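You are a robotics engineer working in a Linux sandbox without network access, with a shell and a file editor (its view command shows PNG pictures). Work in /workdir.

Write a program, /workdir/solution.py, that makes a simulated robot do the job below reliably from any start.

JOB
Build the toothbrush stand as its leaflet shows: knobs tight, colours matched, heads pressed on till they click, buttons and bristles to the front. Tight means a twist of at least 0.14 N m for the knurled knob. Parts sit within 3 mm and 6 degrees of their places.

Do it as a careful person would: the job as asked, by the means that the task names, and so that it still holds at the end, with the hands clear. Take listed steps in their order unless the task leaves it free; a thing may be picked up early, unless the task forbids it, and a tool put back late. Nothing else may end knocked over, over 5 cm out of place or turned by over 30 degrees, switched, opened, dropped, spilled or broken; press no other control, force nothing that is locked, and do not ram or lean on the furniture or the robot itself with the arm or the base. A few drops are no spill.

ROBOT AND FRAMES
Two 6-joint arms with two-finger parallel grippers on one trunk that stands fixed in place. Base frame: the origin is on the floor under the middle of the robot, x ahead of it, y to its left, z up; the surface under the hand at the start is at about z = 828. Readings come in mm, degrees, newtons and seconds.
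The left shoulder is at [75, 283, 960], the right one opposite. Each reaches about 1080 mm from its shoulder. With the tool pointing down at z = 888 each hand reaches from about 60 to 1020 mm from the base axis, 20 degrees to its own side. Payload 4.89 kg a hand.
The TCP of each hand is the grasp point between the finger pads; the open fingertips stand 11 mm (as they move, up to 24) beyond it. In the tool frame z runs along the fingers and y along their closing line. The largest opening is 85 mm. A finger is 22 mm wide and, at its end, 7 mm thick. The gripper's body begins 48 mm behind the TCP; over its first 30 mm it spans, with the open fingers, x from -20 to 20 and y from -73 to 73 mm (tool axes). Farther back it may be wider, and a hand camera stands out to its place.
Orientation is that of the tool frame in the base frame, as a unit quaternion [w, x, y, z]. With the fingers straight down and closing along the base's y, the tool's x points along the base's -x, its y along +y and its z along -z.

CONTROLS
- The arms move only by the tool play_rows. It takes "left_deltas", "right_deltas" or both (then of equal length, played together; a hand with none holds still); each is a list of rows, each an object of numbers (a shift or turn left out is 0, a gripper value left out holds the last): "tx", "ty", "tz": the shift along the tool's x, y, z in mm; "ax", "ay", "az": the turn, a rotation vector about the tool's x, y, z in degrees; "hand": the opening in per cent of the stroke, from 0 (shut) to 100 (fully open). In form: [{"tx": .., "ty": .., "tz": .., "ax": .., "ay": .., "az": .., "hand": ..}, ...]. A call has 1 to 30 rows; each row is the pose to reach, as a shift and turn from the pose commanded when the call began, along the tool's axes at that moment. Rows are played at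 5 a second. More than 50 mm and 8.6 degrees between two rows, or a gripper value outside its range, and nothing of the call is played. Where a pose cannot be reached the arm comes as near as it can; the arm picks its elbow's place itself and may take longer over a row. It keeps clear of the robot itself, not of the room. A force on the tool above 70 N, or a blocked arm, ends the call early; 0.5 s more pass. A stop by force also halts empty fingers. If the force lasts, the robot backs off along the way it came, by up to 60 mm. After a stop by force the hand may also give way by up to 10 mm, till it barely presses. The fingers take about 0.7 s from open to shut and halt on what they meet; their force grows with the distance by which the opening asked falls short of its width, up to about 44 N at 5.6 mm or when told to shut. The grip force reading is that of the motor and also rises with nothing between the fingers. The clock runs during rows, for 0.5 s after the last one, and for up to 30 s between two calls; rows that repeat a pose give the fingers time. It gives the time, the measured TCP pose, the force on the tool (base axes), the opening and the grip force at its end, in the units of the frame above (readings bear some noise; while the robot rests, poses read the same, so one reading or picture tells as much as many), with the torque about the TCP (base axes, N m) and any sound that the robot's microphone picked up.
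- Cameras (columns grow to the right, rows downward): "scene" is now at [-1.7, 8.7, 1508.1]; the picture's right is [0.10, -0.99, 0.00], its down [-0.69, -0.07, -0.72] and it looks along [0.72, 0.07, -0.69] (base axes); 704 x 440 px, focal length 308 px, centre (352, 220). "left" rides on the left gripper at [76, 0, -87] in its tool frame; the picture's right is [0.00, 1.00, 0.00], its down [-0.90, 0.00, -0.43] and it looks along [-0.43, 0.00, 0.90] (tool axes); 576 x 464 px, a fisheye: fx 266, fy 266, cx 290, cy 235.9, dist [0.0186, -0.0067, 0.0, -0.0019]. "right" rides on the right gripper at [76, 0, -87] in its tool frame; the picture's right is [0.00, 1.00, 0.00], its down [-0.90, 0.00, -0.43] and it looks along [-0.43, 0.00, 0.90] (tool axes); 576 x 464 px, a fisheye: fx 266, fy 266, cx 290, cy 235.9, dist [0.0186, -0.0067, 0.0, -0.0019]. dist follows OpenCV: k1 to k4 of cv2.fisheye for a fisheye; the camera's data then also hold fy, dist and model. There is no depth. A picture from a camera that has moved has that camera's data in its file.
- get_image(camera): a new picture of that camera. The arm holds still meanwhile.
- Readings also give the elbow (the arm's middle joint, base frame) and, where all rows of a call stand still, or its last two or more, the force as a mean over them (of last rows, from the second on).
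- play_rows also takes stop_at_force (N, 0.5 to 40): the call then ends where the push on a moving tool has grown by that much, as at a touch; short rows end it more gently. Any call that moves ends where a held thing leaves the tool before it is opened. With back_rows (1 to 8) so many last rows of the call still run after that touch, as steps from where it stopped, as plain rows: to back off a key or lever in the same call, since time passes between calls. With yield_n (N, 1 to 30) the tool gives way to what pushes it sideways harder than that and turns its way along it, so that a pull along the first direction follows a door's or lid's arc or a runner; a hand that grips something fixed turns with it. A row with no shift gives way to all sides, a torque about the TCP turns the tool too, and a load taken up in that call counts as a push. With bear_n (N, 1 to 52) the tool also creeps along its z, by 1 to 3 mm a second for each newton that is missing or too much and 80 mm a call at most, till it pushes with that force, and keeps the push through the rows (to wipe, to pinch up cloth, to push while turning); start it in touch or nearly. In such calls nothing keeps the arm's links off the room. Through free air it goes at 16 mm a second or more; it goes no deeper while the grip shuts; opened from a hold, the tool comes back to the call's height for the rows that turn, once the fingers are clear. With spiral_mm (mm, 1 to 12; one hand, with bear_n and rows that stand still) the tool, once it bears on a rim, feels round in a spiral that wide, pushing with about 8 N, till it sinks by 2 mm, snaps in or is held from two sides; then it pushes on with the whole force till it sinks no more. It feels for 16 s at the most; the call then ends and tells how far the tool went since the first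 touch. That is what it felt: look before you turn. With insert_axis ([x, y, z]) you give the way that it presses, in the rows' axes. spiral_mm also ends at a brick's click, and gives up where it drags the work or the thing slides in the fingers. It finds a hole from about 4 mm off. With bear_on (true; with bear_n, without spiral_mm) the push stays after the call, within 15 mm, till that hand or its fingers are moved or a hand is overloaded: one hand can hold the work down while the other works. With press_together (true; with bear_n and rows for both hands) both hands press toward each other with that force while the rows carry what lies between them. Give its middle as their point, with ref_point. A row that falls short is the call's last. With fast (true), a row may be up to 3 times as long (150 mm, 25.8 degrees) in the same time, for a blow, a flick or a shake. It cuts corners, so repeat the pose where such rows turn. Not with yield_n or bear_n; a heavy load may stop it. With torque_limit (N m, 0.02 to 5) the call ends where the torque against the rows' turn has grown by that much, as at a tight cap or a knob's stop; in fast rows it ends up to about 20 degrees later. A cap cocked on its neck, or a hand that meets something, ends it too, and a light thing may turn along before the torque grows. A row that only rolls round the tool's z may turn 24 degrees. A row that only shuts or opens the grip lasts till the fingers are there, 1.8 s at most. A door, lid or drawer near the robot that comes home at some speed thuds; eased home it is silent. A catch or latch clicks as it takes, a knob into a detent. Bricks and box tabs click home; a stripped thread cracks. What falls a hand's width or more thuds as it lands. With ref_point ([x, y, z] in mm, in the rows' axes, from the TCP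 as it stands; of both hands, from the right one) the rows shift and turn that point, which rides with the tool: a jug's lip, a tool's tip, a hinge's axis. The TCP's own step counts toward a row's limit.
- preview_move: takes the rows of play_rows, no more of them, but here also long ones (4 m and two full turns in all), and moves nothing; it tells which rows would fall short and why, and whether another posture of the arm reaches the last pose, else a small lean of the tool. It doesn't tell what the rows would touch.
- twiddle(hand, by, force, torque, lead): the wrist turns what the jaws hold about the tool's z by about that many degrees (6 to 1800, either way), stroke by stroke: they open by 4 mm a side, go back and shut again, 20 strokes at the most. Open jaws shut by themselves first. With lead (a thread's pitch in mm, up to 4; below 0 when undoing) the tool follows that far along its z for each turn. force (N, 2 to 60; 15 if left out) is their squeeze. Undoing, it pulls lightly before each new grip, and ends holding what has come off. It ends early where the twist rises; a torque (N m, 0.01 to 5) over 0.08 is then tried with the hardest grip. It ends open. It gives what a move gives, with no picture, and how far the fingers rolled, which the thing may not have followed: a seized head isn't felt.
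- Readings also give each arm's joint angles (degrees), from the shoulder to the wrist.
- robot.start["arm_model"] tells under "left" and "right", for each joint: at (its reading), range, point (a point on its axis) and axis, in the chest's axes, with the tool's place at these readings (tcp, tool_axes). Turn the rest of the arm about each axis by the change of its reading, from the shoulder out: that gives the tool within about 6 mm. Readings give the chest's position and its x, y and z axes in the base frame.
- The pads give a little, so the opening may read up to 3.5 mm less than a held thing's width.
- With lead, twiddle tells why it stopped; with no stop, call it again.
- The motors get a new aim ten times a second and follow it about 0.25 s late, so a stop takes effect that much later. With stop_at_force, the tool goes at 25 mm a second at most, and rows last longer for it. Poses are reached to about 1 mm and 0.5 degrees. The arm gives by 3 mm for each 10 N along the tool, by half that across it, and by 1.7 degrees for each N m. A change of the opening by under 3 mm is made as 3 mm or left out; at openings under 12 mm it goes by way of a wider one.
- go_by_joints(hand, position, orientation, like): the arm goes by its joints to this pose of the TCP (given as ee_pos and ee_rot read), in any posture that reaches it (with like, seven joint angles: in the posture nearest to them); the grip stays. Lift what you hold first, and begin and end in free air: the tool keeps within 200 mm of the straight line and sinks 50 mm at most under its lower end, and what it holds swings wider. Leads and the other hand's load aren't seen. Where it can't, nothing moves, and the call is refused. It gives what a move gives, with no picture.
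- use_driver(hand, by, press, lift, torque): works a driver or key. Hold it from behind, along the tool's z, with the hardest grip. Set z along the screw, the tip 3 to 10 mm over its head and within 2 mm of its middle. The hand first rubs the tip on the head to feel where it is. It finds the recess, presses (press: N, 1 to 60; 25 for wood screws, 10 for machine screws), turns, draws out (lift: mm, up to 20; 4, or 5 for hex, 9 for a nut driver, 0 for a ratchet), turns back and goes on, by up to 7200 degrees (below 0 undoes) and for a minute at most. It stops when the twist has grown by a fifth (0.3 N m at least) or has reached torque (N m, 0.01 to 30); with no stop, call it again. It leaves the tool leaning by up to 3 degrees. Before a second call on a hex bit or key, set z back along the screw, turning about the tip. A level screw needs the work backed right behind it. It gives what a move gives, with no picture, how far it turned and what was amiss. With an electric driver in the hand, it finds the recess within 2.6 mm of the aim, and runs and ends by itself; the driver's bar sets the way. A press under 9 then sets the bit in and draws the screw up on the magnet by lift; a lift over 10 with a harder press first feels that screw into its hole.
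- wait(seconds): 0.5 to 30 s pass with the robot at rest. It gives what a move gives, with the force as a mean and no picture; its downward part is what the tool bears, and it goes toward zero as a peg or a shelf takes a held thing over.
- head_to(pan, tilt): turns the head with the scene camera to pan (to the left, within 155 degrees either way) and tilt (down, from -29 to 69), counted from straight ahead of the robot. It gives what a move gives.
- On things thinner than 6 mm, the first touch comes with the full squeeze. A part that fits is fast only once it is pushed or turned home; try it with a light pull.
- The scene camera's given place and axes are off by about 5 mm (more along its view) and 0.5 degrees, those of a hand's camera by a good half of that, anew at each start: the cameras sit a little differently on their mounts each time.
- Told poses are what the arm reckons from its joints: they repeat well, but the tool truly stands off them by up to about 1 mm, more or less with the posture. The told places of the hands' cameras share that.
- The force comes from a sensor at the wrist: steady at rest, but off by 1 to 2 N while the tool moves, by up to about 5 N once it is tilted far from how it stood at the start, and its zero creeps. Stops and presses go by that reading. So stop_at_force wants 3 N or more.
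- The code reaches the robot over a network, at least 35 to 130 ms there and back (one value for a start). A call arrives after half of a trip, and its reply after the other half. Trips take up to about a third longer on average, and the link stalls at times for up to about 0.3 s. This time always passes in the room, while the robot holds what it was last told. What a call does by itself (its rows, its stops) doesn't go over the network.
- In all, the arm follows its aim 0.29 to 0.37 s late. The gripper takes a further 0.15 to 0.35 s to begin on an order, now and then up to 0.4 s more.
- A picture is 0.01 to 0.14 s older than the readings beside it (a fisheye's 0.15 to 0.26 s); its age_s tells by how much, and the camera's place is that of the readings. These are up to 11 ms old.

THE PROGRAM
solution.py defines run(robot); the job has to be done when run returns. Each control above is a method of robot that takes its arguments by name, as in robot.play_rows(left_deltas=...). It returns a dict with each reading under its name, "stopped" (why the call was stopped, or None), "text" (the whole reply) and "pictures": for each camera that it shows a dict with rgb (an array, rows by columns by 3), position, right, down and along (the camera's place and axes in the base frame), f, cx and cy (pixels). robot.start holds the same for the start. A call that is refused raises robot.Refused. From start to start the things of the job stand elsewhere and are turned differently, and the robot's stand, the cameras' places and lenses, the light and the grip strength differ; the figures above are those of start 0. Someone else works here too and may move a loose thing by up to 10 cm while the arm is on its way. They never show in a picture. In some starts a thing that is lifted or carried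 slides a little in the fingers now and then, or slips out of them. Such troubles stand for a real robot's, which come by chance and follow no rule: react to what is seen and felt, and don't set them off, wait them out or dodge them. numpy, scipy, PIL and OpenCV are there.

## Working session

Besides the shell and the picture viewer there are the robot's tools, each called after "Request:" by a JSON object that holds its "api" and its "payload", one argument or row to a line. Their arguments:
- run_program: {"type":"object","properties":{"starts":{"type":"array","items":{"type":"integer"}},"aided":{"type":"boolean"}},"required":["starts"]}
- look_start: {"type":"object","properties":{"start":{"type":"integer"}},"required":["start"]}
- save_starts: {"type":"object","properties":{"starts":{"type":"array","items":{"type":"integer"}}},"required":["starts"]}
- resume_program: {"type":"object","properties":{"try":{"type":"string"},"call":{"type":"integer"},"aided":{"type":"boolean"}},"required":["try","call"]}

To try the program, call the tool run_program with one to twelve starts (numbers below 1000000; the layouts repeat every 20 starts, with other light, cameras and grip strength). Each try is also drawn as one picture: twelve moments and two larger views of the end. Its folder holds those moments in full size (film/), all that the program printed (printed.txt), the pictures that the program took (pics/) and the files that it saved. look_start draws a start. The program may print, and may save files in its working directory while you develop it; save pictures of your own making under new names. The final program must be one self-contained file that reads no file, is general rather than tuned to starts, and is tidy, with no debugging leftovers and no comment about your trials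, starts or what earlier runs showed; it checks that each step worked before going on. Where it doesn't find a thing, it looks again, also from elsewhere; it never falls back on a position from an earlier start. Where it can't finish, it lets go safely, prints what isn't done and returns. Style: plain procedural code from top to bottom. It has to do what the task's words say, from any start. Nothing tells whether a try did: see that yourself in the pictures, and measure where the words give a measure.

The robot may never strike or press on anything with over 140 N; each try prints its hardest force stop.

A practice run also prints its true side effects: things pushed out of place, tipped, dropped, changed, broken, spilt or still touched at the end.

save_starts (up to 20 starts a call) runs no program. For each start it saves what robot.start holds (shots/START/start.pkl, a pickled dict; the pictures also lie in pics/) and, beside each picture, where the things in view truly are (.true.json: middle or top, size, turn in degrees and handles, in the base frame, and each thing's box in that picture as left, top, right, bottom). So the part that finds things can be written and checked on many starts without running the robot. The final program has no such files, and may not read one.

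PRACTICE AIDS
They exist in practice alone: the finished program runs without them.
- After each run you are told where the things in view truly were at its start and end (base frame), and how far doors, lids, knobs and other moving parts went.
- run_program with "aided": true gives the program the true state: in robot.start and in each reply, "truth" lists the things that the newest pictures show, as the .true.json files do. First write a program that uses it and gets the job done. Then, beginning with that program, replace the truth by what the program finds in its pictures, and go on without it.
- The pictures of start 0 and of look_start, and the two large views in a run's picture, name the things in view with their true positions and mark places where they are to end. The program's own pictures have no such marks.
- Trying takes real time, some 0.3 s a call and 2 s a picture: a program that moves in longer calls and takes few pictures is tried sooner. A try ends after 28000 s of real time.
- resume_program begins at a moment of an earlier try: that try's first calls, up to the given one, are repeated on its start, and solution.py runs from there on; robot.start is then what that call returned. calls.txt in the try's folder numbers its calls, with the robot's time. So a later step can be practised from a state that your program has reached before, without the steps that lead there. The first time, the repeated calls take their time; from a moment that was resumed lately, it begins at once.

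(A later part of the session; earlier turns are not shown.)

```bash
cd /workdir && cat src/h_plan.py src/j_main.py
```

```text
# ---------------------------------------------------------------- choosing a grip
# A grip is the foot and the axes of a part in the tool frame. A target is the point where the
# foot is to end, how far above it the way down begins, the yaws allowed (None: any) and the
# part's lean (0: it stands, 90 either way: it lies).

def wide(part):
    """The opening with which the fingers pass the part."""
    usual = 14 if part["kind"] in ("handle", "head") else 18
    return GRASP[part["kind"]][2] + (9 if part.get("cramped") else usual)


def grasps(part):
    """The poses from which the part could be taken, each with how awkward it is."""
    kind, at, axes = part["kind"], part["at"], part["axes"]
    height, depth, width = GRASP[kind]
    radius, length = SIZE[kind]
    lying = abs(axes[2, 2]) < 0.7
    if kind == "plate":
        options = [((along, 0, height), abs(along) / 40, bearing(way * axes[:, 0]),
                    tilt - np.degrees(np.arcsin(way * axes[2, 0])))
                   for along in (0, -45, 45, -70, 70) for way in (-1, 1) for tilt in (0, -10, 10)]
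    elif upright(part):
        row = yaw_of(part) if kind == "head" else rim_through(part)  # the fingers have to close along this
        yaws = yaw_of(part) + np.arange(0, 360, 15) if row is None else (row - 90, row + 90)
        tilts = (0, -10, 10, -20, 20, -30, 30, -38) + (38, 46) * part.get("cramped", False)
        options = [((0, 0, height), 0, yaw, tilt) for tilt in tilts for yaw in yaws]
    elif lying:
        options = [((0, 0, height), number, bearing(way * axes[:, 2]), tilt) for way in (-1, 1)
                   for number, height in enumerate(FALLEN_GRASPS[kind]) for tilt in range(-35, 56, 10)]
    else:
        options = [((0, 0, length - height), 0, yaw, tilt) for yaw in range(0, 360, 30) for tilt in (-35, 55)]
    beyond = fingertip(width) - depth if kind == "plate" or upright(part) else 2.0
    floor = floor_under(middle_of(part))
    asides = (0, -5, 5) if part.get("cramped") else (0,)  # how far off the pads' middle the part may be
    for offset, cost, yaw, tilt in options:
        point = at + axes @ offset
        corner = beyond * np.cos(np.radians(tilt)) + 11 * abs(np.sin(np.radians(tilt)))
        point[2] = corner + max(floor + 2.5, point[2] - (3 + 0.45 * radius if lying else corner))
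        for yaw, aside in itertools.product(wrap(yaw) + np.array([-360, 0, 360]), asides):
            if abs(yaw) < 200:
                pose = make_pose(point + aside * heading(yaw), yaw, tilt)
                pose[:3] -= (fingertip(width) - beyond) * tool_axes(pose)[:, 2]
                yield pose, cost + (not lying) * abs(tilt) / 15 + (yaw / 100) ** 2 + abs(aside) / 5


def grip_at(part, place, axes):
    return axes.T @ (part["at"] - place), axes.T @ part["axes"]


def pose_for(grip, foot, yaw, lean=0.0):
    """The pose with that yaw in which the gripped part stands upright, or leans, with its foot at the point."""
    offset, axes = grip
    pose = make_pose(foot, yaw, wrap(np.degrees(np.arctan2(axes[0, 2], -axes[2, 2])) + lean))
    pose[:3] -= tool_axes(pose) @ offset
    return pose


def tool_yaws(grip, yaws):
    """The tool's yaws that give the gripped part one of the yaws allowed."""
    if yaws is None:
        return np.arange(-180.0, 181.0, 15.0)
    own = bearing(tool_axes(pose_for(grip, np.zeros(3), 0)) @ grip[1][:, 0])
    options = np.add.outer(wrap(np.array(yaws) - own), (-360, 0, 360)).ravel()
    return options[np.abs(options) < 200]


def rating(hand, pose, rise, balls, blocks):
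    """What it costs in reach, room and tilt to come down on a pose; infinite if it can't be done."""
    spare = min(arm_shape(hand, pose)[0], arm_shape(hand, raised(pose, rise))[0])
    if abs(pose[4]) > 70 or spare < 2 or clearance(hand, pose, balls, blocks)[1] < 1.5:
        return np.inf
    gap = min(clearance(hand, raised(pose, height), balls, blocks)[1] for height in (12, 40))
    return np.inf if gap < 3 else max(0, 25 - spare) / 15 + max(0, 14 - gap) / 3 + (pose[4] / 42) ** 2


def clear_height(part, pose):
    """How far above a grasp the fingertips are clear of the part's top."""
    radius, height = SIZE[part["kind"]]
    top = middle_of(part)[2] + max(height / 2 * abs(part["axes"][2, 2]), radius)
    return max(30.0, top + 42 - pose[2])


def best_placing(hand, part, grip, targets, blocks, start_yaw, limit=np.inf):
    """The cheapest way to bring a gripped part to one of the targets: cost, target, tool yaw."""
    best = (limit, None, None)
    for number, (foot, rise, yaws, lean) in enumerate(targets):
        balls = gripper_shape(wide(part))
        if lean:
            balls = np.r_[balls, load_shape(dict(part, grip=grip))]
        options = [(0.15 * number + (yaw / 100) ** 2 + abs(yaw - start_yaw) / 200, yaw) for yaw in tool_yaws(grip, yaws)]
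        # a part that is laid down is easiest to stand up if its top points at the robot
        options = [(cost + (abs(lean) + lean * heading(yaw)[0]) / 25, yaw) for cost, yaw in options]
        for cost, yaw in sorted(options):
            if cost < best[0]:
                cost += rating(hand, pose_for(grip, foot, yaw, lean), rise + 12, balls, blocks)
                best = min(best, (cost, targets[number], yaw), key=lambda option: option[0])
    return best


def times_tried(part, pose):
    """How often the part has been reached for in much this way."""
    return sum(np.linalg.norm(pose[:3] - tried[:3]) < 12 and abs(wrap(2 * (pose[3] - tried[3]))) < 50
               and abs(pose[4] - tried[4]) < 15 for tried in part.get("tried", ()))


def choose_grip(part, targets):
    """The best hand, grasp pose, target and yaw at the target; None if there is no way."""
    blocks = obstacles([part])
    options = [(cost + 0.8 * (hand != state["working"]) + 3 * times_tried(part, pose), hand, pose)
               for pose, cost in grasps(part) for hand in state["mount"]]
    best, plan, hopeless = np.inf, None, set()
    for cost, hand, pose in sorted(options, key=lambda option: option[0]):
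        if cost >= best:
            break
        if (hand, pose[4]) in hopeless:
            continue
        cost += rating(hand, pose, clear_height(part, pose), gripper_shape(wide(part)), blocks)
        if cost < best:
            grip = grip_at(part, pose[:3], tool_axes(pose))
            more, target, yaw = best_placing(hand, part, grip, targets, blocks, pose[3], best - cost)
            if target is not None:
                best, plan = cost + more, (hand, pose, target, yaw)
            elif plan is None and part["kind"] in ("spacer", "knob", "beaker") and upright(part):
                hopeless.add((hand, pose[4]))
    return plan


def pressing_pose(hand, point):
    """Where the hand's shut fingers can hold the tray down, as near the point as may be."""
    blocks = obstacles()
    spots = level_grid(point, 140, 140, 10.0).reshape(-1, 3)
    spots[:, 2] = floor_under(spots)
    spots = spots[(spots[:, 2] == state["table"] + TRAY_FLOOR) & (distances(spots + UP * 16, blocks).min(0) > 12)]
    for spot in sorted(spots, key=lambda spot: np.linalg.norm(spot - point)):
        outward = bearing(spot - state["shoulder"][hand])
        for tilt, turn in itertools.product((0, -20, -35, -43, -50), (0, -15, 15)):
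            pose = make_pose(spot + UP * (4 - 11 * np.sin(np.radians(tilt))), outward + turn, tilt)
            pose[:3] -= fingertip(0) * tool_axes(pose)[:, 2]
            if rating(hand, pose, 40, gripper_shape(0), blocks) < np.inf:
                return pose
    raise Trouble("there is no way to hold the tray down")


def seat_target(part):
    """The part's place on the stand."""
    kind, yaw = part["kind"], state["base"]["yaw"]
    height, entry = SEAT[kind]
    yaws = {"plate": (yaw, yaw + 180), "handle": (yaw,), "head": (yaw,)}.get(kind)
    return on_base(part["along"], height), entry, yaws, 0


def resting_targets(part, lying=False):
    """Free places on the counter in front of the base, where either hand can take a part up again."""
    left, right = (state["trays"][hand]["at"] for hand in ("left", "right"))
    blocks = obstacles([part])[1:]
    spots = np.array([left + share * (right - left) + (ahead, 0, 0)
                      for share in np.arange(0.25, 0.76, 0.05) for ahead in (-110, -85, -60, -30, 0, 30)])
    room = distances(spots + UP * 10, blocks).min(0) - SIZE[part["kind"]][0]
    merit = np.minimum(room, 50) - 0.1 * np.abs(spots[:, 1])
    spots = [spots[number] for number in np.argsort(-merit)[:6] if room[number] > 15]
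    if lying:
        return [(spot + UP * (SIZE[part["kind"]][0] + 4), 15.0, None, lean) for spot in spots for lean in (-90, 90)]
    return [(spot, 15.0, None, 0) for spot in spots]


# ---------------------------------------------------------------- the job

def begin(robot):
    state.clear()
    start, hands = robot.start, ("left", "right")
    parts = [{"kind": kind} for kind in ("spacer", "spacer", "plate", "knob", "knob")]
    parts += [{"kind": kind, "colour": colour} for kind in ("handle", "head") for colour in COLOURS]
    state.update(robot=robot, reply=start, parts=parts + [{"kind": "beaker"}], shapes={}, trays={}, holders=[], busy=[],
                 table=828.0, working=None, mount={hand: np.zeros(6) for hand in hands},
                 shoulder={hand: np.add(start["chest position"], start["arm_model"][hand]["point"][0]) for hand in hands})


def awkwardness(part):
    """Orders like parts: the one that is easier to get at is taken first."""
    if part["lost"]:
        return np.inf
    blocks, balls = obstacles([part]), gripper_shape(wide(part))
    room = max((clearance("left", pose, balls, blocks)[1] for pose, _ in grasps(part) if abs(pose[4]) < 5), default=0)
    return 100 * (rim_through(part) is not None) - min(room, 8) - 0.001 * part["at"][0]


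def build():
    """The leaflet's steps. What rests on a part that is missing is left out."""
    survey()
    rods = sorted(RODS, key=lambda along: -on_base(along)[1])
    for kind, places in (("spacer", rods), ("plate", [0.0]), ("knob", rods)):
        for along, part in zip(places, sorted(parts_of(kind), key=awkwardness)):
            install(part, along)
            if not part.get("placed"):
                return
    discs = sorted(zip(DISCS, state["base"]["colours"]), key=lambda disc: -on_base(disc[0])[1])
    for along, colour in discs:
        install(parts_of("handle", colour=colour)[0], along)
    for along, colour in discs:
        if parts_of("handle", colour=colour, placed=True):
            install(parts_of("head", colour=colour)[0], along)
    install(parts_of("beaker")[0], RING)


def withdraw():
    """Puts down what is still held and takes the hand out of the way."""
    for part in state["parts"]:
        if part.get("held"):
            shift(part["held"], UP * (state["table"] - in_hand(part)[2]), stop_at_force=4)
            let_go(part)
    park(state["working"])


def run(robot):
    begin(robot)
    for stage in (build, withdraw):
        try:
            stage()
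        except Exception as trouble:  # whatever went wrong, the hands are to be left empty and clear
            print("Stopped:", trouble)
    missing = [name_of(part) for part in state["parts"] if not part.get("done")]
    print("Not done: " + ", ".join(missing) if missing else "The stand is built.")
```

```bash
cd /workdir && cat src/i_handle.py
```

```text
# ---------------------------------------------------------------- taking and placing

NUDGES = [np.zeros(3)] * 2 + [radius * heading(angle + first) for radius, first in ((1.6, 0), (3.0, 30))
                              for angle in (0, 180, 60, -120, -60, 120)]
GRIP_PLAY = {  # how far a part may well sit off in the fingers: ahead, aside, up, and turned about those
    "spacer": (0.7, 0.7, 3, 0, 0, 0), "knob": (0.7, 0.7, 3, 0, 0, 0), "plate": (4, 3, 2, 0.5, 4, 2),
    "handle": (1.5, 1.5, 3, 0.5, 1.5, 0), "head": (1, 1.5, 2, 0.5, 0.5, 0), "beaker": (3, 1.5, 2, 0.5, 2, 0),
}
SEAT_PLAY = {  # the same on the stand
    "spacer": (0.7, 0.7, 1.2, 0, 0, 0), "knob": (0.5, 0.5, 4, 0, 0, 0), "plate": (4, 4, 4, 2, 2, 2),
    "handle": (0.4, 0.4, 4, 1, 1, 0), "head": (1.5, 1.5, 3, 0.3, 0.3, 0), "beaker": (3, 3, 3, 6, 6, 0),
}
SLIDES = {"spacer": 20, "handle": 60, "beaker": 25}  # how far these may slide down and still be held
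SLIDE_PLAY = (0.1, 0.5, 3, 0.2, 0.3, 0)
SEATED_WITHIN = {"spacer": 12.0, "plate": 5.0, "handle": 5.0, "knob": 2.8, "head": 3.0, "beaker": 2.5}


def holds(hand):
    """Whether the fingers, told to shut, have something between them."""
    return opening_of(hand) > 2.5


def in_hand(part):
    """Notes and returns where the held part's foot now is."""
    place, axes = measured(part["held"])
    part["at"], part["axes"] = place + axes @ part["grip"][0], axes @ part["grip"][1]
    return part["at"]


def look_again(hand, part):
    """Looks at a part from just above, and at the beaker if it is near; returns how far they have moved."""
    views, before = [look(hand)], part["at"]
    if not find_upright(views, part, before, 25, (before[2] - floor_under(before),)):
        raise Trouble("the %s is not where it was" % name_of(part))
    moved = np.linalg.norm(part["at"] - before)
    for beaker in parts_of("beaker", placed=False, lost=False):
        before = beaker["at"]
        if beaker is not part and np.linalg.norm(before - part["at"]) < 220 and find_upright(views, beaker, before, 105):
            moved = max(moved, np.linalg.norm(beaker["at"] - before))
    return moved


def take(hand, part, pose, fresh):
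    """Grips the part, after one more look unless it was just seen. Returns False if things have moved."""
    use(hand)
    height, before = clear_height(part, pose), part["at"]
    above = raised(pose, height)
    if not fresh and part["kind"] == "head" and pose[4] > 5:  # from straight above it would hide itself
        above = within_reach(hand, make_pose(above, pose[3]), 3)
    travel(hand, above, wide(part))
    if not fresh and look_again(hand, part) > 6:
        return False
    pose = pose + np.r_[part["at"] - before, 0, 0]
    part.setdefault("tried", []).append(pose)
    if abs(above[4] - pose[4]) > 1:
        glide(hand, [raised(pose, height)])
    glide(hand, [raised(pose, height - 14), pose], step=14, stop_at_force=10)
    if not -3.6 < set_opening(hand, 0) - GRASP[part["kind"]][2] < 4:
        part.setdefault("missed", []).append(middle_of(part))
        raise Trouble("the fingers missed the %s" % name_of(part))
    offset, axes = grip_at(part, *measured(hand))
    squared = Rotation.align_vectors([axes[:, 2] * (1, 0, 1)], [axes[:, 2]])[0].as_matrix()
    part.update(held=hand, grip=(offset * (1, 0, 1), squared @ axes))  # the pads centre and square it
    return True


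def lift(hand, height):
    glide(hand, [within_reach(hand, raised(pose_of(hand), height), 0)], step=15 if len(carried(hand)) else 25)


def sideways_lean(hand):
    return np.degrees(np.arcsin(measured(hand)[1][2, 1]))


def rock(hand, part, by, rise):
    """Leans the hand sideways about the foot of the part in its fingers, and raises it."""
    move = np.array([UP * rise, heading(pose_of(hand)[3]) * by]) @ measured(hand)[1]
    count, pivot = int(abs(by) / 8) + 1, part["grip"][0] + 9 * part["grip"][1][:, 2]
    if play(hand, [make_row(*move * k / count) for k in range(1, count + 1)], ref_point=pivot.tolist())["stopped"]:
        raise Trouble("the %s hand was stopped while rocking the %s" % (hand, name_of(part)))


def rock_out(hand, part):
    """Pulls at a wedged part and rocks it from side to side, with a new grip for each stroke, till it is free."""
    for way in (1, -1) * 10:
        rise = 7.0
        rock(hand, part, 0, rise)
        for _ in range(14):
            loose, far_enough = np.linalg.norm(force_on(hand)) < 7, way * sideways_lean(hand) > 24
            if loose and rise > 24:
                return
            if far_enough and not loose:
                break
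            more = np.clip(0.4 * (force_on(hand)[2] + 20), -3, 8)
            rock(hand, part, 0 if far_enough else 7 * way, more)
            rise += more
        rock(hand, part, -9 * way, -8)
        set_opening(hand, 30)
        rock(hand, part, 0, 8 - rise)
        set_opening(hand, 0)
    raise Trouble("the %s is stuck" % name_of(part))


def work_loose(part):
    """Gets a gripped part off the tray's rim, while the other hand holds the tray down."""
    hand, helper, foot = part["held"], other(part["held"]), part["at"]
    part["fallen"] = True
    state["busy"] = [post(foot, 35, 80), post(foot + UP * 80, 100, 400)]
    try:
        pose = pressing_pose(helper, foot)
        travel(helper, raised(pose, 40), 0)
        glide(helper, [raised(pose, 8), raised(pose, -10)])
        for _ in range(5):
            shift(helper, -UP * np.clip(0.3 * (48 - force_on(helper)[2]), -8, 8))
        rock_out(hand, part)
    except Trouble:
        part["held"] = False
        set_opening(hand, 45)
        raise
    finally:
        rock(hand, part, -sideways_lean(hand), 25)
        lift(helper, 70)
        park(helper)
        state["busy"] = []


def measure_grip(view, part):
    """Measures how the part sits in the fingers, if the view shows it; a long part may have slid down in them."""
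    hand, kind = part["held"], part["kind"]
    at, axes, frame = in_hand(part), part["axes"], yaw_axes(pose_of(hand)[3])
    if kind in SLIDES:
        slid = [fit_outline([view], outline_of(part), at - slide * axes[:, 2], axes, SLIDE_PLAY, (4, 2), frame)
                for slide in range(0, SLIDES[kind], 5)]
        best = max(slid, key=lambda fit: fit[3])
        if best[3] > slid[0][3] + 4:
            at = at + axes[:, 2] * (best[0][2] - at[2])
    at, axes, share, _ = fit_outline([view], outline_of(part), at, axes, GRIP_PLAY[kind], (5, 2.5, 1.5), frame)
    if share > 0.25:
        part.update(at=at, axes=axes)
        part["grip"] = grip_at(part, *measured(hand))


def poise(part, foot, yaw, yaws):
    """Brings the held part upright, its foot to the point, turned to whichever yaw allowed is nearest."""
    hand, plate = part["held"], part["kind"] == "plate"
    if yaws is not None:
        yaw = min(tool_yaws(part["grip"], yaws), key=lambda option: abs(option - yaw), default=yaw)
    glide(hand, [pose_for(part["grip"], foot, yaw)], step=20)
    for _ in range(3):
        miss, twist = foot - in_hand(part), plate * (yaw - pose_of(hand)[3])
        if np.hypot(miss[0], miss[1]) + 1.85 * abs(twist) < (0.85 if plate else 0.65):
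            break
        if plate:
            glide(hand, [pose_of(hand) + np.r_[miss, twist, 0]])
        else:
            shift(hand, miss)


def feel_down(part, level, force):
    """Lowers the held part till it touches; returns how far above the level its foot then is."""
    hand = part["held"]
    shift(hand, UP * (level - in_hand(part)[2]), stop_at_force=force)
    if not holds(hand):
        raise Trouble("the %s slipped out" % name_of(part))
    return in_hand(part)[2] - level


def hover(part, yaw):
    """Carries the held part to just above its place, finding the stand anew if need be; returns a view from there."""
    hand, kind = part["held"], part["kind"]
    for again in (False, True):
        if again:
            locate_stand(hand)
        foot, entry, _, _ = seat_target(part)
        pose = pose_for(part["grip"], foot + UP * (entry + 12), yaw)
        if kind == "plate":  # held beside the discs, so as not to hide them
            pose[:3] -= 70 * heading(yaw + 90) * np.sign(heading(yaw + 90)[0])
        travel(hand, pose)
        view = look(hand)
        if follow_stand([view]) or kind == "beaker":  # the beaker hides most of the stand
            break
    return view


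def aim(view, part):
    """Measures the held part in the view; returns where its foot is to go."""
    measure_grip(view, part)
    foot = seat_target(part)[0]
    if part["kind"] == "head":
        handle = parts_of("handle", colour=part["colour"])[0]
        at, axes, share, _ = fit_outline([view], outline_of(handle), seat_target(handle)[0], np.eye(3),
                                         (1.5, 1.5, 0, 0.7, 0.7, 0), (5, 2.5, 1.5))
        if share > 0.3:
            foot = at + axes[:, 2] * SEAT["head"][0]
    return foot


def insert(part, yaw):
    """Carries the held part to the stand and lowers it into its place, feeling for the way in."""
    hand, kind = part["held"], part["kind"]
    foot = aim(hover(part, yaw), part)
    _, entry, yaws, _ = seat_target(part)
    if kind == "plate":
        glide(hand, [pose_for(part["grip"], foot + UP * (entry + 12), yaw)])
    for attempt, nudge in enumerate(NUDGES):
        if attempt == 1 and kind != "plate":
            view = look(hand)
            follow_stand([view])
            foot = aim(view, part)
        poise(part, foot + UP * (entry + 3) + yaw_axes(yaw) @ nudge, yaw, yaws)
        if kind == "plate" and not plate_starts(part, foot[2] + entry):
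            short = entry
        else:
            short = feel_down(part, foot[2] - 3, 4) - 3
        if 2 < short < entry - 12:  # well in, but rubbing: give way sideways and push harder
            shift(hand, 0.3 * force_on(hand) * (1, 1, 0))
            short = feel_down(part, foot[2] - 3, 9) - 3
        if short < SEATED_WITHIN[kind]:
            return
        lift(hand, entry + 4 - short)
    raise Trouble("the %s does not go into its place" % name_of(part))


def plate_starts(part, level):
    """Lowers the plate a little way onto the rods; returns whether both have entered."""
    hand, lean = part["held"], part["grip"][1][:, 2]
    short = feel_down(part, level - 6, 3)
    measure_grip(look(hand), part)
    return short < 2.5 and np.degrees(np.linalg.norm(part["grip"][1][:, 2] - lean)) < 1.2


def let_go(part):
    """Opens the fingers and lifts them clear of the part."""
    hand = part["held"]
    in_hand(part)
    part["held"] = False
    set_opening(hand, wide(part))
    lift(hand, clear_height(part, pose_of(hand)))


def set_down(part, target, yaw):
    """Stands or lays the held part on the counter."""
    foot, _, _, lean = target
    travel(part["held"], pose_for(part["grip"], foot + UP * 22, yaw, lean))
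    feel_down(part, foot[2] - 14, 4)
    let_go(part)
    part["at"][2] = foot[2]
    part["lost"] = bool(part.get("fallen"))
    if not lean:
        part["axes"] = yaw_axes(yaw_of(part))


def inspect(views, part):
    """Notes whether the views show the part on its seat (placed); it is done if it is also fast there."""
    kind = part["kind"]
    seat, square = seat_target(part)[0] - UP * TRAVEL.get(kind, 0) * part.get("fast", 0), yaw_axes(state["base"]["yaw"])
    reaches = (12, 6, 3, 1.5) if kind == "beaker" else (6, 3, 1.5)
    at, axes, share, _ = fit_outline(views, outline_of(dict(part, axes=square)), seat, square, SEAT_PLAY[kind], reaches)
    there = np.linalg.norm((at - seat)[:2]) < 4 and abs(at[2] - seat[2]) < 5 + TRAVEL.get(kind, 0)
    part["placed"] = bool(share > 0.3 and there and axes[2, 2] > 0.998)
    part["done"] = part["placed"] and part.get("fast", kind in ("spacer", "plate", "beaker"))
    if part["placed"]:
        part.update(at=np.r_[at[:2], seat[2]], axes=axes)


def press_head(part):
    """Presses the head, which rests on its shaft, down till it clicks."""
    if not part.get("held"):
        hand, pose, _, _ = plan_for(part, seat_target(part))
        take(hand, part, pose, True)
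    hand, state["clicked"] = part["held"], False
    for push in (TRAVEL["head"] + 8, 7, 6, 5, 5, 4, 4):
        shift(hand, -UP * push, step=6)
        if state["clicked"] or force_on(hand)[2] > 50:
            break
    shift(hand, UP * 0.5 * max(force_on(hand)[2], 0), step=8)
    part["fast"] = state["clicked"]


def side_view(part, turn):
    """A view of a seated handle from as near as a hand can get to the side that lies so far round from the front."""
    point, way = on_base(part["along"], 85), state["base"]["yaw"] - 90 + turn
    blocks, balls = obstacles(), gripper_shape(STROKE)
    sides = sorted(itertools.product(range(-60, 61, 15), SIDE),
                   key=lambda side: abs(side[0]) + 35 * (side[1] != state["working"]))
    for (aside, hand), (rise, tilt) in itertools.product(sides, ((45, -25), (58, -15), (45, 0), (60, 15))):
        ahead = arm_azimuth(hand, point)
        camera = point + 200 * (np.cos(np.radians(rise)) * heading(way + aside) + np.sin(np.radians(rise)) * UP)
        pose = make_pose(camera, ahead + wrap(way + aside + 180 - ahead), tilt)
        pose[:3] -= tool_axes(pose) @ CAMERA
        if min(np.subtract(clearance(hand, pose, balls, blocks), (8, 14))) > 0:
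            use(hand)
            travel(hand, pose, STROKE)
            break
    return look(state["working"])


def turn_handle(part):
    """Lifts a seated handle a little, turns it to the front, or else halfway, and sets it down again."""
    foot, entry, (front,), _ = seat_target(part)
    for goal in (front, front + wrap(yaw_of(part) - front) / 2):
        plan = choose_grip(part, [(foot, entry, (goal,), 0)])
        if plan:
            hand, pose, _, yaw = plan
            take(hand, part, pose, True)
            lift(hand, 30)
            poise(part, foot + 30 * UP, yaw, (goal,))
            feel_down(part, foot[2] - 3, 4)
            let_go(part)
            return
    raise Trouble("there is no way to turn the %s" % name_of(part))


def face_front(part):
    """Checks that a handle is on its seat, and turns it till its button faces the front."""
    for _ in range(4):
        view = side_view(part, 0)
        inspect([view], part)
        if not part["placed"]:
            return
        yaw = label_yaw([view], part)
        for turn in (72, 144, -144, -72):
            if yaw is None:
                yaw = label_yaw([side_view(part, turn)], part)
        if yaw is None:
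            raise Trouble("the button of the %s is not to be seen" % name_of(part))
        if abs(wrap(yaw - state["base"]["yaw"])) < 3.3:
            part["done"] = part["fast"] = True
            return
        part["axes"] = yaw_axes(yaw)
        turn_handle(part)


def roll(hand, by, **options):
    count = int(np.ceil(abs(by) / 24))
    return play(hand, [make_row((0, 0, 0), (0, 0, by * k / count)) for k in range(1, count + 1)], **options)


def room_to_turn(knob):
    """The hand that can best turn the knob, the middle of the yaws open to it, and their span."""
    blocks, point = obstacles([knob]), on_base(knob["along"], SEAT["knob"][0] + 28)
    balls, sweeps = gripper_shape(32), {}
    for hand in state["mount"]:
        yaws = [yaw for yaw in range(-230, 231, 5)
                if min(np.subtract(clearance(hand, make_pose(point, yaw), balls, blocks), (3, 4))) > 0]
        sweeps[hand] = max(np.split(yaws, np.flatnonzero(np.diff(yaws) > 5) + 1), key=len)
    hand = max(sweeps, key=lambda hand: len(sweeps[hand]) + 20 * (hand == state["working"] and len(sweeps[hand]) > 30))
    if len(sweeps[hand]) < 16:
        raise Trouble("there is no room to turn the knob")
    return hand, (sweeps[hand][0] + sweeps[hand][-1]) / 2, min(312.0, np.ptp(sweeps[hand]) - 10)


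def tighten(knob):
    """Spins the knob down its rod with long, light strokes, then twists it tight."""
    hand, middle, sweep = room_to_turn(knob)
    if knob.get("held") == hand and abs(pose_of(hand)[4]) < 3 and abs(knob["grip"][0][0]) < 3:
        knob["held"] = False
        set_opening(hand, 32)
    else:
        if knob.get("held"):
            let_go(knob)
        use(hand)
        yaw = np.clip(0, middle - sweep / 2, middle + sweep / 2)
        travel(hand, within_reach(hand, make_pose(on_base(knob["along"], SEAT["knob"][0] + 63), yaw), 0), 32)
        follow_stand([look(hand)])
        pose = make_pose(on_base(knob["along"], SEAT["knob"][0] + 28), yaw)
        glide(hand, [raised(pose, 22), pose], step=12, stop_at_force=10)
    point, turned, stopped = on_base(knob["along"], SEAT["knob"][0] + 28), 0.0, None
    while turned + sweep < 5.3 * 360 and not stopped:
        roll(hand, pose_of(hand)[3] - middle - sweep / 2)
        glide(hand, [make_pose(point - UP * turned / 360, middle + sweep / 2)])
        if set_opening(hand, 20) < 20.4:
            knob["placed"] = False
            raise Trouble("the knob is not on its rod")
        stopped = roll(hand, sweep, torque_limit=0.1)["stopped"]
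        turned += middle + sweep / 2 - pose_of(hand)[3]
        set_opening(hand, 32)
    roll(hand, pose_of(hand)[3] - middle)
    glide(hand, [make_pose(point - UP * turned / 360, middle)])
    for _ in range(3):
        knob["done"] = "torque asked" in call("twiddle", hand=hand, by=900, lead=1.0, torque=0.2)["text"]
        if knob["done"]:
            break
    knob["at"] = on_base(knob["along"], SEAT["knob"][0] - TRAVEL["knob"])
    lift(hand, 45)
    if not knob["done"]:
        raise Trouble("the knob does not get tight")


def plan_for(part, seat):
    """How to take the part: straight to its seat if possible, else to a place from where that will be."""
    standing = upright(part) or part["kind"] == "plate"
    choices = [resting_targets(part)]
    if not standing:
        choices.append(resting_targets(part, lying=True))
    elif rim_through(part) is None:
        choices.insert(0, [seat])
    for cramped, targets in itertools.product((False, True), choices):
        part["cramped"] = cramped
        plan = choose_grip(part, targets)
        if plan:
            return plan
    part.setdefault("missed", []).append(middle_of(part))
    raise Trouble("there is no way to take the %s" % name_of(part))


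def advance(part, fresh):
    """Takes the part a step on: to a better place for a new grip, or to its seat, where it is made fast."""
    kind, seat = part["kind"], seat_target(part)
    if not part.get("placed"):
        hand, pose, target, yaw = plan_for(part, seat)
        if not take(hand, part, pose, fresh):
            return
        if rim_through(part) is not None:
            work_loose(part)
        lift(hand, 35)
        if target is not seat:
            set_down(part, target, yaw)
            return
        insert(part, yaw)
        in_hand(part)
        part["placed"] = True
    if kind == "knob":
        tighten(part)
        return
    if kind == "head":
        press_head(part)
    if part.get("held"):
        let_go(part)
    if kind == "handle":
        face_front(part)
    elif kind == "beaker":
        inspect([look(state["working"])] + locate_stand(state["working"]), part)
    else:
        inspect([look(state["working"])], part)
    if not part["done"]:
        raise Trouble("the %s is not seen to be home" % name_of(part))


def recover(part):
    """Frees the hand after a mishap, and finds out where the stand is and whether the part is on it."""
    hand, kind = state["working"], part["kind"]
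    call("wait", seconds=1.0)
    seat, entry, _, _ = seat_target(part)
    if part.get("held"):
        in_hand(part)
    near_seat = "at" in part and np.linalg.norm((part["at"] - seat)[:2]) < 60
    if part.get("held") and holds(hand) and not part.get("placed"):
        lift(hand, max(25, near_seat * (seat[2] + entry + 12 - part["at"][2])))
        targets = resting_targets(part) + resting_targets(part, lying=True)
        _, target, yaw = best_placing(hand, part, part["grip"], targets, obstacles(), pose_of(hand)[3])
        if target is not None:
            part["fallen"] = part.get("fallen") or bool(target[3])
            set_down(part, target, yaw)
            locate_stand(hand)
            return
        feel_down(part, state["table"], 4)
    part.update(fallen=bool(part.get("fallen") or part.get("held") or near_seat), held=False, lost=True)
    set_opening(hand, max(wide(part), opening_of(hand)))
    lift(hand, 60)
    if near_seat:
        views = locate_stand(hand)
        if not (kind == "knob" and part.get("placed")):  # the fingers tell better whether a knob is still on
            inspect(views + look_around(hand, seat + UP * SIZE[kind][1] / 2, SEAT_LOOKS), part)
        part["lost"] = not part["placed"]


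def install(part, along):
    """Brings a part to its place on the stand and makes it fast; tries again after a mishap."""
    part["along"], mishap, deadline = along, False, state["reply"]["time"] + 700
    for _ in range(12):
        if state["reply"]["time"] > deadline:
            break
        try:
            if mishap:
                recover(part)
            mishap, fresh = False, part["lost"]
            if part.get("done") or (part["lost"] and not search(part)):
                return
            advance(part, fresh)
        except Exception as trouble:
            print("Mishap:", trouble)
            mishap = True
    if mishap:
        recover(part)
```

```bash
cd /workdir && cat src/d_see.py && cat src/dev.txt && cat build.sh
```

```text
# ---------------------------------------------------------------- pictures

def make_view(picture):
    axes = np.stack([picture["right"], picture["down"], picture["along"]], 1)
    rgb = picture["rgb"].astype(np.float32) / 255
    view = {"rgb": rgb, "told": (np.array(picture["position"], float), axes),
            "focal": np.array([picture["f"], picture.get("fy", picture["f"])]),
            "centre": np.array([picture["cx"], picture["cy"]]),
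            "dist": picture["dist"] if picture.get("model") == "fisheye" else None,
            "free": np.ones(rgb.shape[:2], np.float32)}
    return mounted(view, np.zeros(6))


def mounted(view, error):
    """The view with its camera shifted and turned on its mount by the given error."""
    place, axes = view["told"]
    return dict(view, place=place + axes @ error[:3],
                axes=axes @ Rotation.from_rotvec(error[3:], degrees=True).as_matrix())


def project(view, points):
    local = (np.asarray(points) - view["place"]) @ view["axes"]
    if view["dist"] is None:
        scale = 1 / np.maximum(local[..., 2], 1e-3)
    else:
        radius = np.hypot(local[..., 0], local[..., 1]) + 1e-9
        angle = np.minimum(np.arctan2(radius, local[..., 2]), 1.6)
        scale = angle * np.polyval(np.r_[view["dist"][::-1], 1], angle ** 2) / radius
    return view["centre"] + view["focal"] * local[..., :2] * scale[..., None]


def sample(view, points, layer="rgb"):
    """What the picture, or its layer of a named colour, shows at a grid (rows by columns by 3) of points."""
    if layer not in view:
        view[layer] = shade(view["rgb"], layer).astype(np.float32)
    pixels = project(view, points).astype(np.float32)
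    mode = cv2.INTER_CUBIC if layer == "rgb" else cv2.INTER_LINEAR
    return cv2.remap(view[layer], pixels[..., 0], pixels[..., 1], mode)


def cover(view, centres, radii):
    """Marks the pixels that the given balls hide."""
    ranges = np.linalg.norm(centres - view["place"], axis=1)
    for pixel, radius, distance in zip(project(view, centres), radii, ranges):
        if distance > 1.5 * radius:
            size = view["focal"][0] * np.arcsin(radius / distance)
            cv2.circle(view["free"], (int(pixel[0]), int(pixel[1])), int(size + 1), 0.0, -1)


def hand_view(hand, picture):
    view = mounted(make_view(picture), state["mount"][hand])
    view["tool"] = place, axes = measured(hand)
    rows, columns = np.indices(view["free"].shape)
    view["free"][np.hypot(columns - view["centre"][0], rows - view["centre"][1]) > 1.06 * view["focal"][0]] = 0
    balls = gripper_shape(opening_of(hand))
    balls = balls[balls[:, 0] < 40]
    cover(view, place + balls[:, :3] @ axes.T, balls[:, 3])
    return view


def look(camera):
    picture = state["robot"].get_image(camera=camera)["pictures"][camera]
    return make_view(picture) if camera == "scene" else hand_view(camera, picture)


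def level_grid(centre, half_x, half_y, cell):
    """Points of a level plane; rows run along x and columns along y."""
    x, y = np.meshgrid(np.arange(-half_x, half_x + cell / 2, cell),
                       np.arange(-half_y, half_y + cell / 2, cell), indexing="ij")
    return np.stack([x, y, 0 * x], -1) + centre


def shade(rgb, name):
    """From 0 to 1: how well the pixels fit a named colour."""
    hue, saturation, value = np.moveaxis(cv2.cvtColor(np.clip(rgb, 1e-3, 1).astype(np.float32), cv2.COLOR_RGB2HSV), -1, 0)
    if name == "black":
        return np.clip((0.24 - value) / 0.08, 0, 1)
    if name == "grey":
        return np.clip((0.32 - saturation) / 0.1, 0, 1) * np.clip((value - 0.15) / 0.06, 0, 1)
    if name == "white":
        return np.clip((0.30 - saturation) / 0.1, 0, 1) * np.clip((value - 0.40) / 0.15, 0, 1)
    middle, tolerance, least = HUES[name]
    least = least * (1 - 0.3 * np.clip((value - 0.9) / 0.08, 0, 1))  # glare bleaches colours
    return (np.clip((tolerance - np.abs(wrap(hue - middle))) / 4 + 0.5, 0, 1)
            * np.clip((saturation - least) / 0.1 + 0.5, 0, 1) * np.clip((value - 0.06) / 0.05, 0, 1))


def smooth(layer, sigma):
    return cv2.GaussianBlur(layer.astype(np.float32), (0, 0), sigma)


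def match(grid, probes, yaws):
    """Finds a pattern on a level grid. A probe is (layer, along, across); returns place, yaw, mean."""
    cell = grid[1, 0, 0] - grid[0, 0, 0]
    pad = int(max(np.hypot(along, across) for _, along, across in probes) / cell) + 2
    padded = {id(layer): np.pad(layer, pad) for layer, _, _ in probes}
    rows, columns = grid.shape[:2]
    best = (None, 0.0, -np.inf)
    for yaw in yaws:
        total = np.zeros((rows, columns), np.float32)
        for layer, along, across in probes:
            i, j = np.round((along * heading(yaw) + across * heading(yaw + 90))[:2] / cell).astype(int) + pad
            total += padded[id(layer)][i:i + rows, j:j + columns]
        if total.max() / len(probes) > best[2]:
            best = (grid.reshape(-1, 3)[total.argmax()].copy(), float(yaw), total.max() / len(probes))
    return best


# ---------------------------------------------------------------- fitting outlines
# An outline is a list of strands: (points, tangents, outward, colour inside, colour outside or None).
# Inside, "dark" stands for anything darker than what lies outside, and None for anything unlike it.

EDGE_BLEED = 0.5  # by how much a coloured shape may look swollen or shrunk


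def circle(centre, radius, count, axes=np.eye(3)):
    """Points, tangents and outward directions of a circle about the third of the axes."""
    angles = np.arange(count) * 2 * np.pi / count
    outward = np.outer(np.cos(angles), axes[:, 0]) + np.outer(np.sin(angles), axes[:, 1])
    return centre + radius * outward, np.cross(axes[:, 2], outward), outward


def find_edges(view, strand, reach):
    """Looks across a strand for its edge in the picture.

    Returns the directions searched, how far off the edge lies, where it was found and where
    the strand is in sight at all.
    """
    points, tangents, outward, inside, outside = strand
    normals = unit(np.cross(tangents, points - view["place"]))
    normals *= np.sign((normals * outward).sum(1, keepdims=True) + 1e-9)
    step = np.linalg.norm(points - view["place"], axis=1).mean() / view["focal"][0] / 4
    half = int(reach / step) + 1
    steps = np.arange(-half - 14, half + 15) * step
    grid = points[:, None] + normals[:, None] * steps[None, :, None]
    rgb = cv2.blur(sample(view, grid), (3, 1))
    tried, rows = np.arange(14, 2 * half + 15), np.arange(len(points))[:, None]
    step_over = rgb[:, tried + 5] - rgb[:, tried - 5]
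    if inside in ("dark", None):
        contrast = step_over.mean(2) if inside else np.linalg.norm(step_over, axis=2)
        merit = np.ones_like(contrast)
    else:
        within = cv2.blur(shade(rgb, inside).astype(np.float32), (9, 1))
        beyond = 1 - within if outside is None else cv2.blur(shade(rgb, outside).astype(np.float32), (9, 1))
        contrast = np.linalg.norm(step_over, axis=2)
        merit = within[:, tried - 7] * beyond[:, tried + 7]
    best = ((merit * np.minimum(contrast, 0.3)) * (1 - 0.3 * np.abs(steps[tried]) / reach)).argmax(1)[:, None]
    near = best + 14 + np.arange(-9, 10)
    light = np.maximum(rgb, 0) ** 1.6  # the lens blurs light, not pixel values
    change = light[rows, best + 24] - light[rows, best + 4]
    slope = ((light[rows, near + 1] - light[rows, near - 1]) * change).sum(2)
    weight = np.maximum(slope - 0.4 * slope.max(1, keepdims=True), 0) + 1e-9
    in_sight = sample(view, points[None], "free")[0] > 0.5
    found = in_sight & (merit[rows, best][:, 0] > 0.3) & (contrast[rows, best][:, 0] > 0.04)
    return normals, (weight * steps[near]).sum(1) / weight.sum(1), found, in_sight


def fit_outline(views, outline, at, axes, play, reaches, frame=np.eye(3)):
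    """Shifts and turns a thing till outline(view, at, axes) lies on the edges in the views.

    play tells how far it may well shift along, and turn about, the axes of the frame.
    Returns its place, its axes, the share of the outline in sight that fits, and how many points do.
    """
    firmness = 1 / np.maximum(np.r_[play[:3], np.radians(play[3:]), EDGE_BLEED], 1e-4) ** 2
    total = np.zeros(7)
    for reach in reaches:
        rows, misses, pixel, sighted = [], [], [], 0
        for view in views:
            for strand in outline(view, at, axes):
                if len(strand[0]):
                    normals, offsets, found, in_sight = find_edges(view, strand, reach)
                    bleeds = np.full(len(found), strand[3] not in ("dark", None))
                    rows.append(np.c_[normals @ frame, np.cross(strand[0] - at, normals) @ frame, bleeds][found])
                    misses.append(offsets[found])
                    pixel.append(np.linalg.norm(strand[0][found] - view["place"], axis=1) / view["focal"][0])
                    sighted += in_sight.sum()
        if sum(map(len, misses)) < 6:
            return at, axes, 0.0, 0
        rows, misses, pixel = np.concatenate(rows), np.concatenate(misses), np.concatenate(pixel)
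        move = np.zeros(7)
        for scale in (1.0, 0.5, 0.3, 0.2, 0.2):
            weight = 1 / (1 + ((misses - rows @ move) / np.maximum(scale * reach, 0.4 * pixel)) ** 2) / pixel ** 2
            move = np.linalg.solve(rows.T @ (weight[:, None] * rows) + np.diag(firmness),
                                   rows.T @ (weight * misses) - firmness * total)
        total[:6] += move[:6]
        at, axes = at + frame @ move[:3], Rotation.from_rotvec(frame @ move[3:6]).as_matrix() @ axes
    fitting = int((np.abs(misses - rows @ move) < 0.25 + 0.7 * pixel).sum())
    return at, axes, fitting / sighted, fitting


def plate_outline(view, at, axes):
    """The plate's edges: of each wall the upper or the lower one, whichever borders on the background."""
    sides = [((along, side * 24.0, 0), (1, 0, 0), (0, side, 0)) for along in range(-112, 113, 7) for side in (-1, 1)]
    sides += [((side * 120.0, across, 0), (0, 1, 0), (side, 0, 0)) for across in range(-18, 19, 3) for side in (-1, 1)]
    for along in DISCS:
        rim, tangents, outward = circle(np.array([along, 0, 0]), PLATE_HOLE, 24)
        sides += list(zip(rim, tangents, -outward))
    points, tangents, outward = np.moveaxis(np.array(sides, float), 1, 0) @ axes.T
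    hidden = ((view["place"] - at - points) * outward).sum(1) < 0
    return [(at + points[which] + height * axes[:, 2], tangents[which], outward[which], colour, None)
            for which, height, colour in ((hidden, SIZE["plate"][1], "bamboo"), (~hidden, 0, "brown"))]


def stand_outline(view, at, axes):
    """The discs on the base, or the plate once it hides them."""
    if parts_of("plate", placed=True):
        return plate_outline(view, at + SIZE["spacer"][1] * axes[:, 2], axes)
    return [circle(at + along * axes[:, 0], DISC_RADIUS, 48, axes) + (colour, "grey")
            for along, colour in zip(DISCS, state["base"]["colours"])]


def limbs(view, at, axes, profile, lowest):
    """The two edges along which a turned shape bends out of sight."""
    profile, axis, sight = np.array(profile, float), axes[:, 2], view["place"] - at
    heights = np.linspace(lowest + 2, profile[-1, 0] - 2, 20)
    radii = np.interp(heights, *profile.T)
    slopes = np.interp(heights + 0.5, *profile.T) - np.interp(heights - 0.5, *profile.T)
    aside = sight - (sight @ axis) * axis
    cosine = (radii - slopes * (heights - sight @ axis)) / (np.linalg.norm(aside) + 1e-6)
    shown = np.tile(np.abs(cosine) < 1, 2)
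    heights, radii, slopes, cosine = (np.tile(row, 2)[shown, None] for row in (heights, radii, slopes, cosine))
    sides = np.repeat([-1, 1], 20)[shown, None]
    outward = cosine * unit(aside) + sides * np.sqrt(1 - cosine ** 2) * np.cross(axis, unit(aside))
    return at + heights * axis + radii * outward, axis + slopes * outward, outward


def arc(view, at, axes, height, radius, near, way=0):
    """The near or the far part of a circle round a turned shape; outward is along its axis if way is given."""
    points, tangents, outward = circle(at + height * axes[:, 2], radius, 36, axes)
    keep = (((view["place"] - points) * outward).sum(1) > 0) == near
    return points[keep], tangents[keep], (0 * outward + way * axes[:, 2] if way else outward)[keep]


def outline_of(part):
    """The function that gives a part's outline as seen in a view."""
    kind, colour = part["kind"], part.get("colour", "teal")
    radius, height = SIZE[kind]

    def outline(view, at, axes):
        seen = view, at, axes
        if kind == "spacer":
            top = at + height * axes[:, 2]
            return [circle(top, 7.8, 32, axes) + (None, None), circle(top, 4.0, 16, axes) + ("dark", None)]
        if kind == "knob" and part.get("lost"):  # its top is a mirror, and may look like anything
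            return [circle(at + height * axes[:, 2], 9.0, 36, axes) + (None, None)]
        if kind == "knob":
            return [arc(*seen, height, 9.0, False) + ("grey", None)]
        whole = kind != "handle" or part.get("held") or not upright(part)
        strands = [limbs(*seen, PROFILE[kind], 10 * (kind == "handle") if whole else 66) + (colour, None)]
        if kind == "beaker":  # from close by, its glossy sides only mirror what is around
            strands = [] if part.get("held") else strands
            strands += [arc(*seen, height, 25.3, True) + ("dark", None), arc(*seen, height, radius, False) + (colour, None),
                        arc(*seen, 0, radius, True, -1) + (None, None)]
        if kind == "head":
            strands.append(arc(*seen, 1.8, 5.8, True, -1) + (colour, None))
        if kind == "handle":
            strands.append(arc(*seen, 129.2, 9.6, True, 1) + (colour, "grey"))
            strands.append(arc(*seen, 130.6, 9.2, False) + ("grey", None))
            if whole:
                strands.append(arc(*seen, 10.4, radius, True, -1) + ("dark", None))
        return strands

    return plate_outline if kind == "plate" else outline


def label_outline(view, at, axes):
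    """A handle's button, and the long edges of the light label round it."""
    strands = [circle(at + axes @ BUTTON_AT, BUTTON_RADIUS, 14, axes[:, [2, 0, 1]]) + ("dark", None)]
    heights = np.arange(72, 101, 2)
    for side in (-1, 1):
        way = axes @ heading(side * LABEL_HALF_ANGLE - 90)
        if unit((view["place"] - at) * (1, 1, 0)) @ way > 0.5:
            along, outward = (np.tile(row, (len(heights), 1)) for row in (axes[:, 2], side * np.cross(way, axes[:, 2])))
            strands.append((at + 13.3 * way + heights[:, None] * along, along, outward, "dark", None))
    return strands


# ---------------------------------------------------------------- finding the base

def spot_base(view):
    """Looks for four coloured discs in a row on grey; returns the base or None."""
    grid = level_grid((720, 20, state["table"] + BASE_THICK), 330, 480, 3.0)
    rgb, free = sample(view, grid), sample(view, grid, "free")
    colours = {name: smooth(shade(rgb, name) * free, 2) for name in COLOURS}
    coloured, grey = np.max(list(colours.values()), 0), smooth(shade(rgb, "grey") * free, 1)
    probes = [(coloured, along + dx, dy) for along in DISCS for dx, dy in ((-8, 0), (8, 0), (0, -8), (0, 8))]
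    probes += [(grey, along, across) for along in (-100, -45, 0, 45, 100, 140, 180) for across in (-30, 30)]
    at, yaw, score = match(grid, probes, range(0, 360, 2))
    base = {"at": at, "yaw": wrap(yaw)}
    spots = [np.round((at + along * heading(yaw) - grid[0, 0])[:2] / 3).astype(int) for along in DISCS]
    spots = np.clip(spots, 0, np.array(grey.shape) - 1)
    base["colours"] = [max(COLOURS, key=lambda name: colours[name][i, j]) for i, j in spots]
    return base if score > 0.6 and len(set(base["colours"])) == 4 else None


def fit_mount(hand, views):
    """Finds how the camera sits on its mount, and where the base is, from views of the discs."""
    base, error = dict(state["base"]), state["mount"][hand]
    for reaches in ((8, 4, 2), (3, 1.5)):
        seen = []
        for view in views:
            view = mounted(view, error)
            for along, colour in zip(DISCS, base["colours"]):
                centre, _, _, count = fit_outline(
                    [view], lambda view, at, axes: [circle(at, DISC_RADIUS, 48) + (colour, "grey")],
                    base["at"] + along * heading(base["yaw"]), np.eye(3), (20, 20, 10, 0, 0, 0), reaches)
                if count > 32:
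                    seen.append((view, along, project(view, centre)))
        if len(seen) < 2.5 * len(views):
            return False

        def misses(q):
            pixels = [project(mounted(view, q[4:]), q[:3] + along * heading(q[3])) - pixel
                      for view, along, pixel in seen]
            return np.r_[np.ravel(pixels), q[4:7] * 0.1, q[7:] * 1.0]

        fit = least_squares(misses, np.r_[base["at"], base["yaw"], error], loss="soft_l1", f_scale=0.3)
        base["at"], base["yaw"], error = fit.x[:3], fit.x[3], fit.x[4:]
    if np.percentile(np.abs(fit.fun), 90) > 0.7:
        return False
    state["mount"][hand] = error
    state.update(base=base, table=base["at"][2] - BASE_THICK)
    return True


import pickle,inspect as _insp,time as _time
OUT=open('out.txt','w'); KEPT=[]; FITS=[]
def say(*a): _print(f"{state['reply']['time']:6.1f}",*a,file=OUT); OUT.flush()
def r1(x,n=1): return np.round(np.asarray(x,float),n).tolist()
def dump(): pickle.dump(dict(views=KEPT,truth=state['robot'].start.get('truth'),mount=state['mount'],trays=state['trays'],table=state['table']),open('data.pkl','wb'))
def look(camera):
    r=state["robot"].get_image(camera=camera); picture=r["pictures"][camera]; state['LT']=r.get('truth')
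    v=make_view(picture) if camera == "scene" else hand_view(camera, picture)
    k={a:b for a,b in v.items() if a not in('rgb','free')}
    k.update(png=cv2.imencode('.png',picture['rgb'],[cv2.IMWRITE_PNG_COMPRESSION,1])[1],free=np.packbits(v['free']>0),truth=r.get('truth'),hand=camera,time=state['reply']['time'],
             tag='/'.join(f.function for f in _insp.stack(0)[1:3]),part=state.get('DEVPART'),parts=pickle.loads(pickle.dumps(state['parts'])),base=dict(state.get('base',{})))
    KEPT.append(k); return v
def true_of(part):
    c=[t for t in (state.get('LT') or []) if part['kind'] in t['name'] and part.get('colour','') in t['name'] and 'tray' not in t['name']]
    if not c or 'at' not in part: return ''
    mid=part['at']+part['axes'][:,2]*SIZE[part['kind']][1]/2
    t=min(c,key=lambda t:np.linalg.norm(t['centre']-mid))
    return f"err {r1(mid-t['centre'])} yaw {wrap(yaw_of(part)-t['yaw']):.1f} lean {np.degrees(np.arccos(min(1,part['axes'][2,2]))):.1f}/{t['tilt']}"
def fits():
    s=' '.join(f'{a:.2f}({b})' for a,b in (FITS if len(FITS)<7 else FITS[:3]+FITS[-3:])); FITS.clear(); return s
def hook(name,after):
    f=globals()[name]
    def g(*a,**k):
        try: r=f(*a,**k)
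        except Trouble as e: say('  !',name,e,fits()); raise
        after(r,*a,**k); return r
    globals()[name]=g
def status(h): return f"{r1(pose_of(h))} F={r1(force_on(h))} op={opening_of(h):.1f}"
def _call(r,name,**k):
    extra=[l for l in r['text'].split('\n') if l and not any(l.startswith(p) for p in('time','left_','right_','chest','head ','truth','left joints allow','right joints allow'))]
    extra=[l for l in extra if 'changed by as much as was asked' not in l]
    if extra: say('    >',name,extra)
    if name=='twiddle': say('    twiddled',status(k['hand']),r[k['hand']+'_ft_torque'])
hook('call',_call)
LAST=[None]
hook('fit_outline',lambda r,*a,**k:(FITS.append((r[2],r[3])),LAST.__setitem__(0,r[0])))
hook('fit_mount',lambda r,h,v:(FITS.clear(),say('mount',h,r,r1(state['mount'][h],2),r1(state['base']['at']),round(state['base']['yaw'],2))))
hook('spot_tray',lambda r,*a:say('tray',r and (r1(r['at']),r['yaw'])))
hook('find_upright',lambda r,v,p,*a:say(' find',name_of(p),r,r1(p.get('at',0)),true_of(p),fits(),f'v{len(KEPT)-1}'))
hook('measure_grip',lambda r,v,p:say(' grip',r1(p['grip'][0]),true_of(p),fits(),f'v{len(KEPT)-1}'))
hook('follow_stand',lambda r,*a:say(' stand',r,r1(state['base']['at']),round(state['base']['yaw'],2),fits()))
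hook('inspect',lambda r,v,p:say(' inspect',name_of(p),p['placed'],p['done'],r1(p['at']-seat_target(p)[0]),true_of(p),'z',round(LAST[0][2]-seat_target(p)[0][2],1),fits(),f'v{len(KEPT)-1}'))
hook('aim',lambda r,v,p:p['kind']=='head' and say(' aim',r1(r-seat_target(p)[0]),fits()))
hook('find_lying',lambda r,v,p,*a:say(' lying',name_of(p),r,r1(p.get('at',0)),r1(p['axes'][:,2],2) if r else '',true_of(p),fits(),f'v{len(KEPT)-1}'))
hook('examine',lambda r,p:say(' examined',r,true_of(p),r1(p['axes'][:,2],2)))
hook('choose_grip',lambda r,p,t:say(' plan',r and (r[0],r1(r[1],0),round(r[3]),r1(r[2][0],0),r[2][3])))
hook('poise',lambda r,p,f,*a:say(' poise miss',r1(f-in_hand(p)),status(p['held'])))
hook('feel_down',lambda r,p,l,f:say(' down',f,'N left',round(r,1),status(p['held'])))
hook('take',lambda r,h,*a:say(' took',r,status(h)))
hook('roll',lambda r,h,by,**k:k and say('  roll',round(by),status(h),r[h+'_ft_torque'],r[h+'_gripper_force']))
hook('press_head',lambda r,p:say(' pressed',status(p['held'])))
hook('label_yaw',lambda r,v,p:(FITS.clear(),say(' label',None if r is None else round(wrap(r-state['base']['yaw']),1),true_of(dict(p,axes=yaw_axes(r or 0))),f'v{len(KEPT)-1}')))
hook('bristle_yaw',lambda r,v,p:say(' facing',r,true_of(dict(p,axes=yaw_axes(r or 0)))))
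hook('travel',lambda r,*a,**k:None)
_print=print
def print(*a,**k):
    if not k: say('PRINT',*a)
    if isinstance(a[-1],Exception) and not isinstance(a[-1],Trouble): say('BUG',''.join(__import__('traceback').format_exception(a[-1])))
    _print(*a,**k)
_install=install
def install(part,along):
    state['DEVPART']=[p is part for p in state['parts']].index(True); say('INSTALL',name_of(part),along,f'cpu {_time.process_time():.0f}'); _install(part,along); dump()
_recover=recover
def recover(part): say('RECOVER',status(state['working'])); _recover(part)
_run=run
def run(robot):
    try: _run(robot); say('END')
    finally: dump()
#!/bin/bash
# build.sh FILES... : joins the parts into solution.py
cd /workdir/src; cat [a-y]_*.py > ../core.py; cat ../core.py "$@" > ../solution.py; python3 -m py_compile ../solution.py
```

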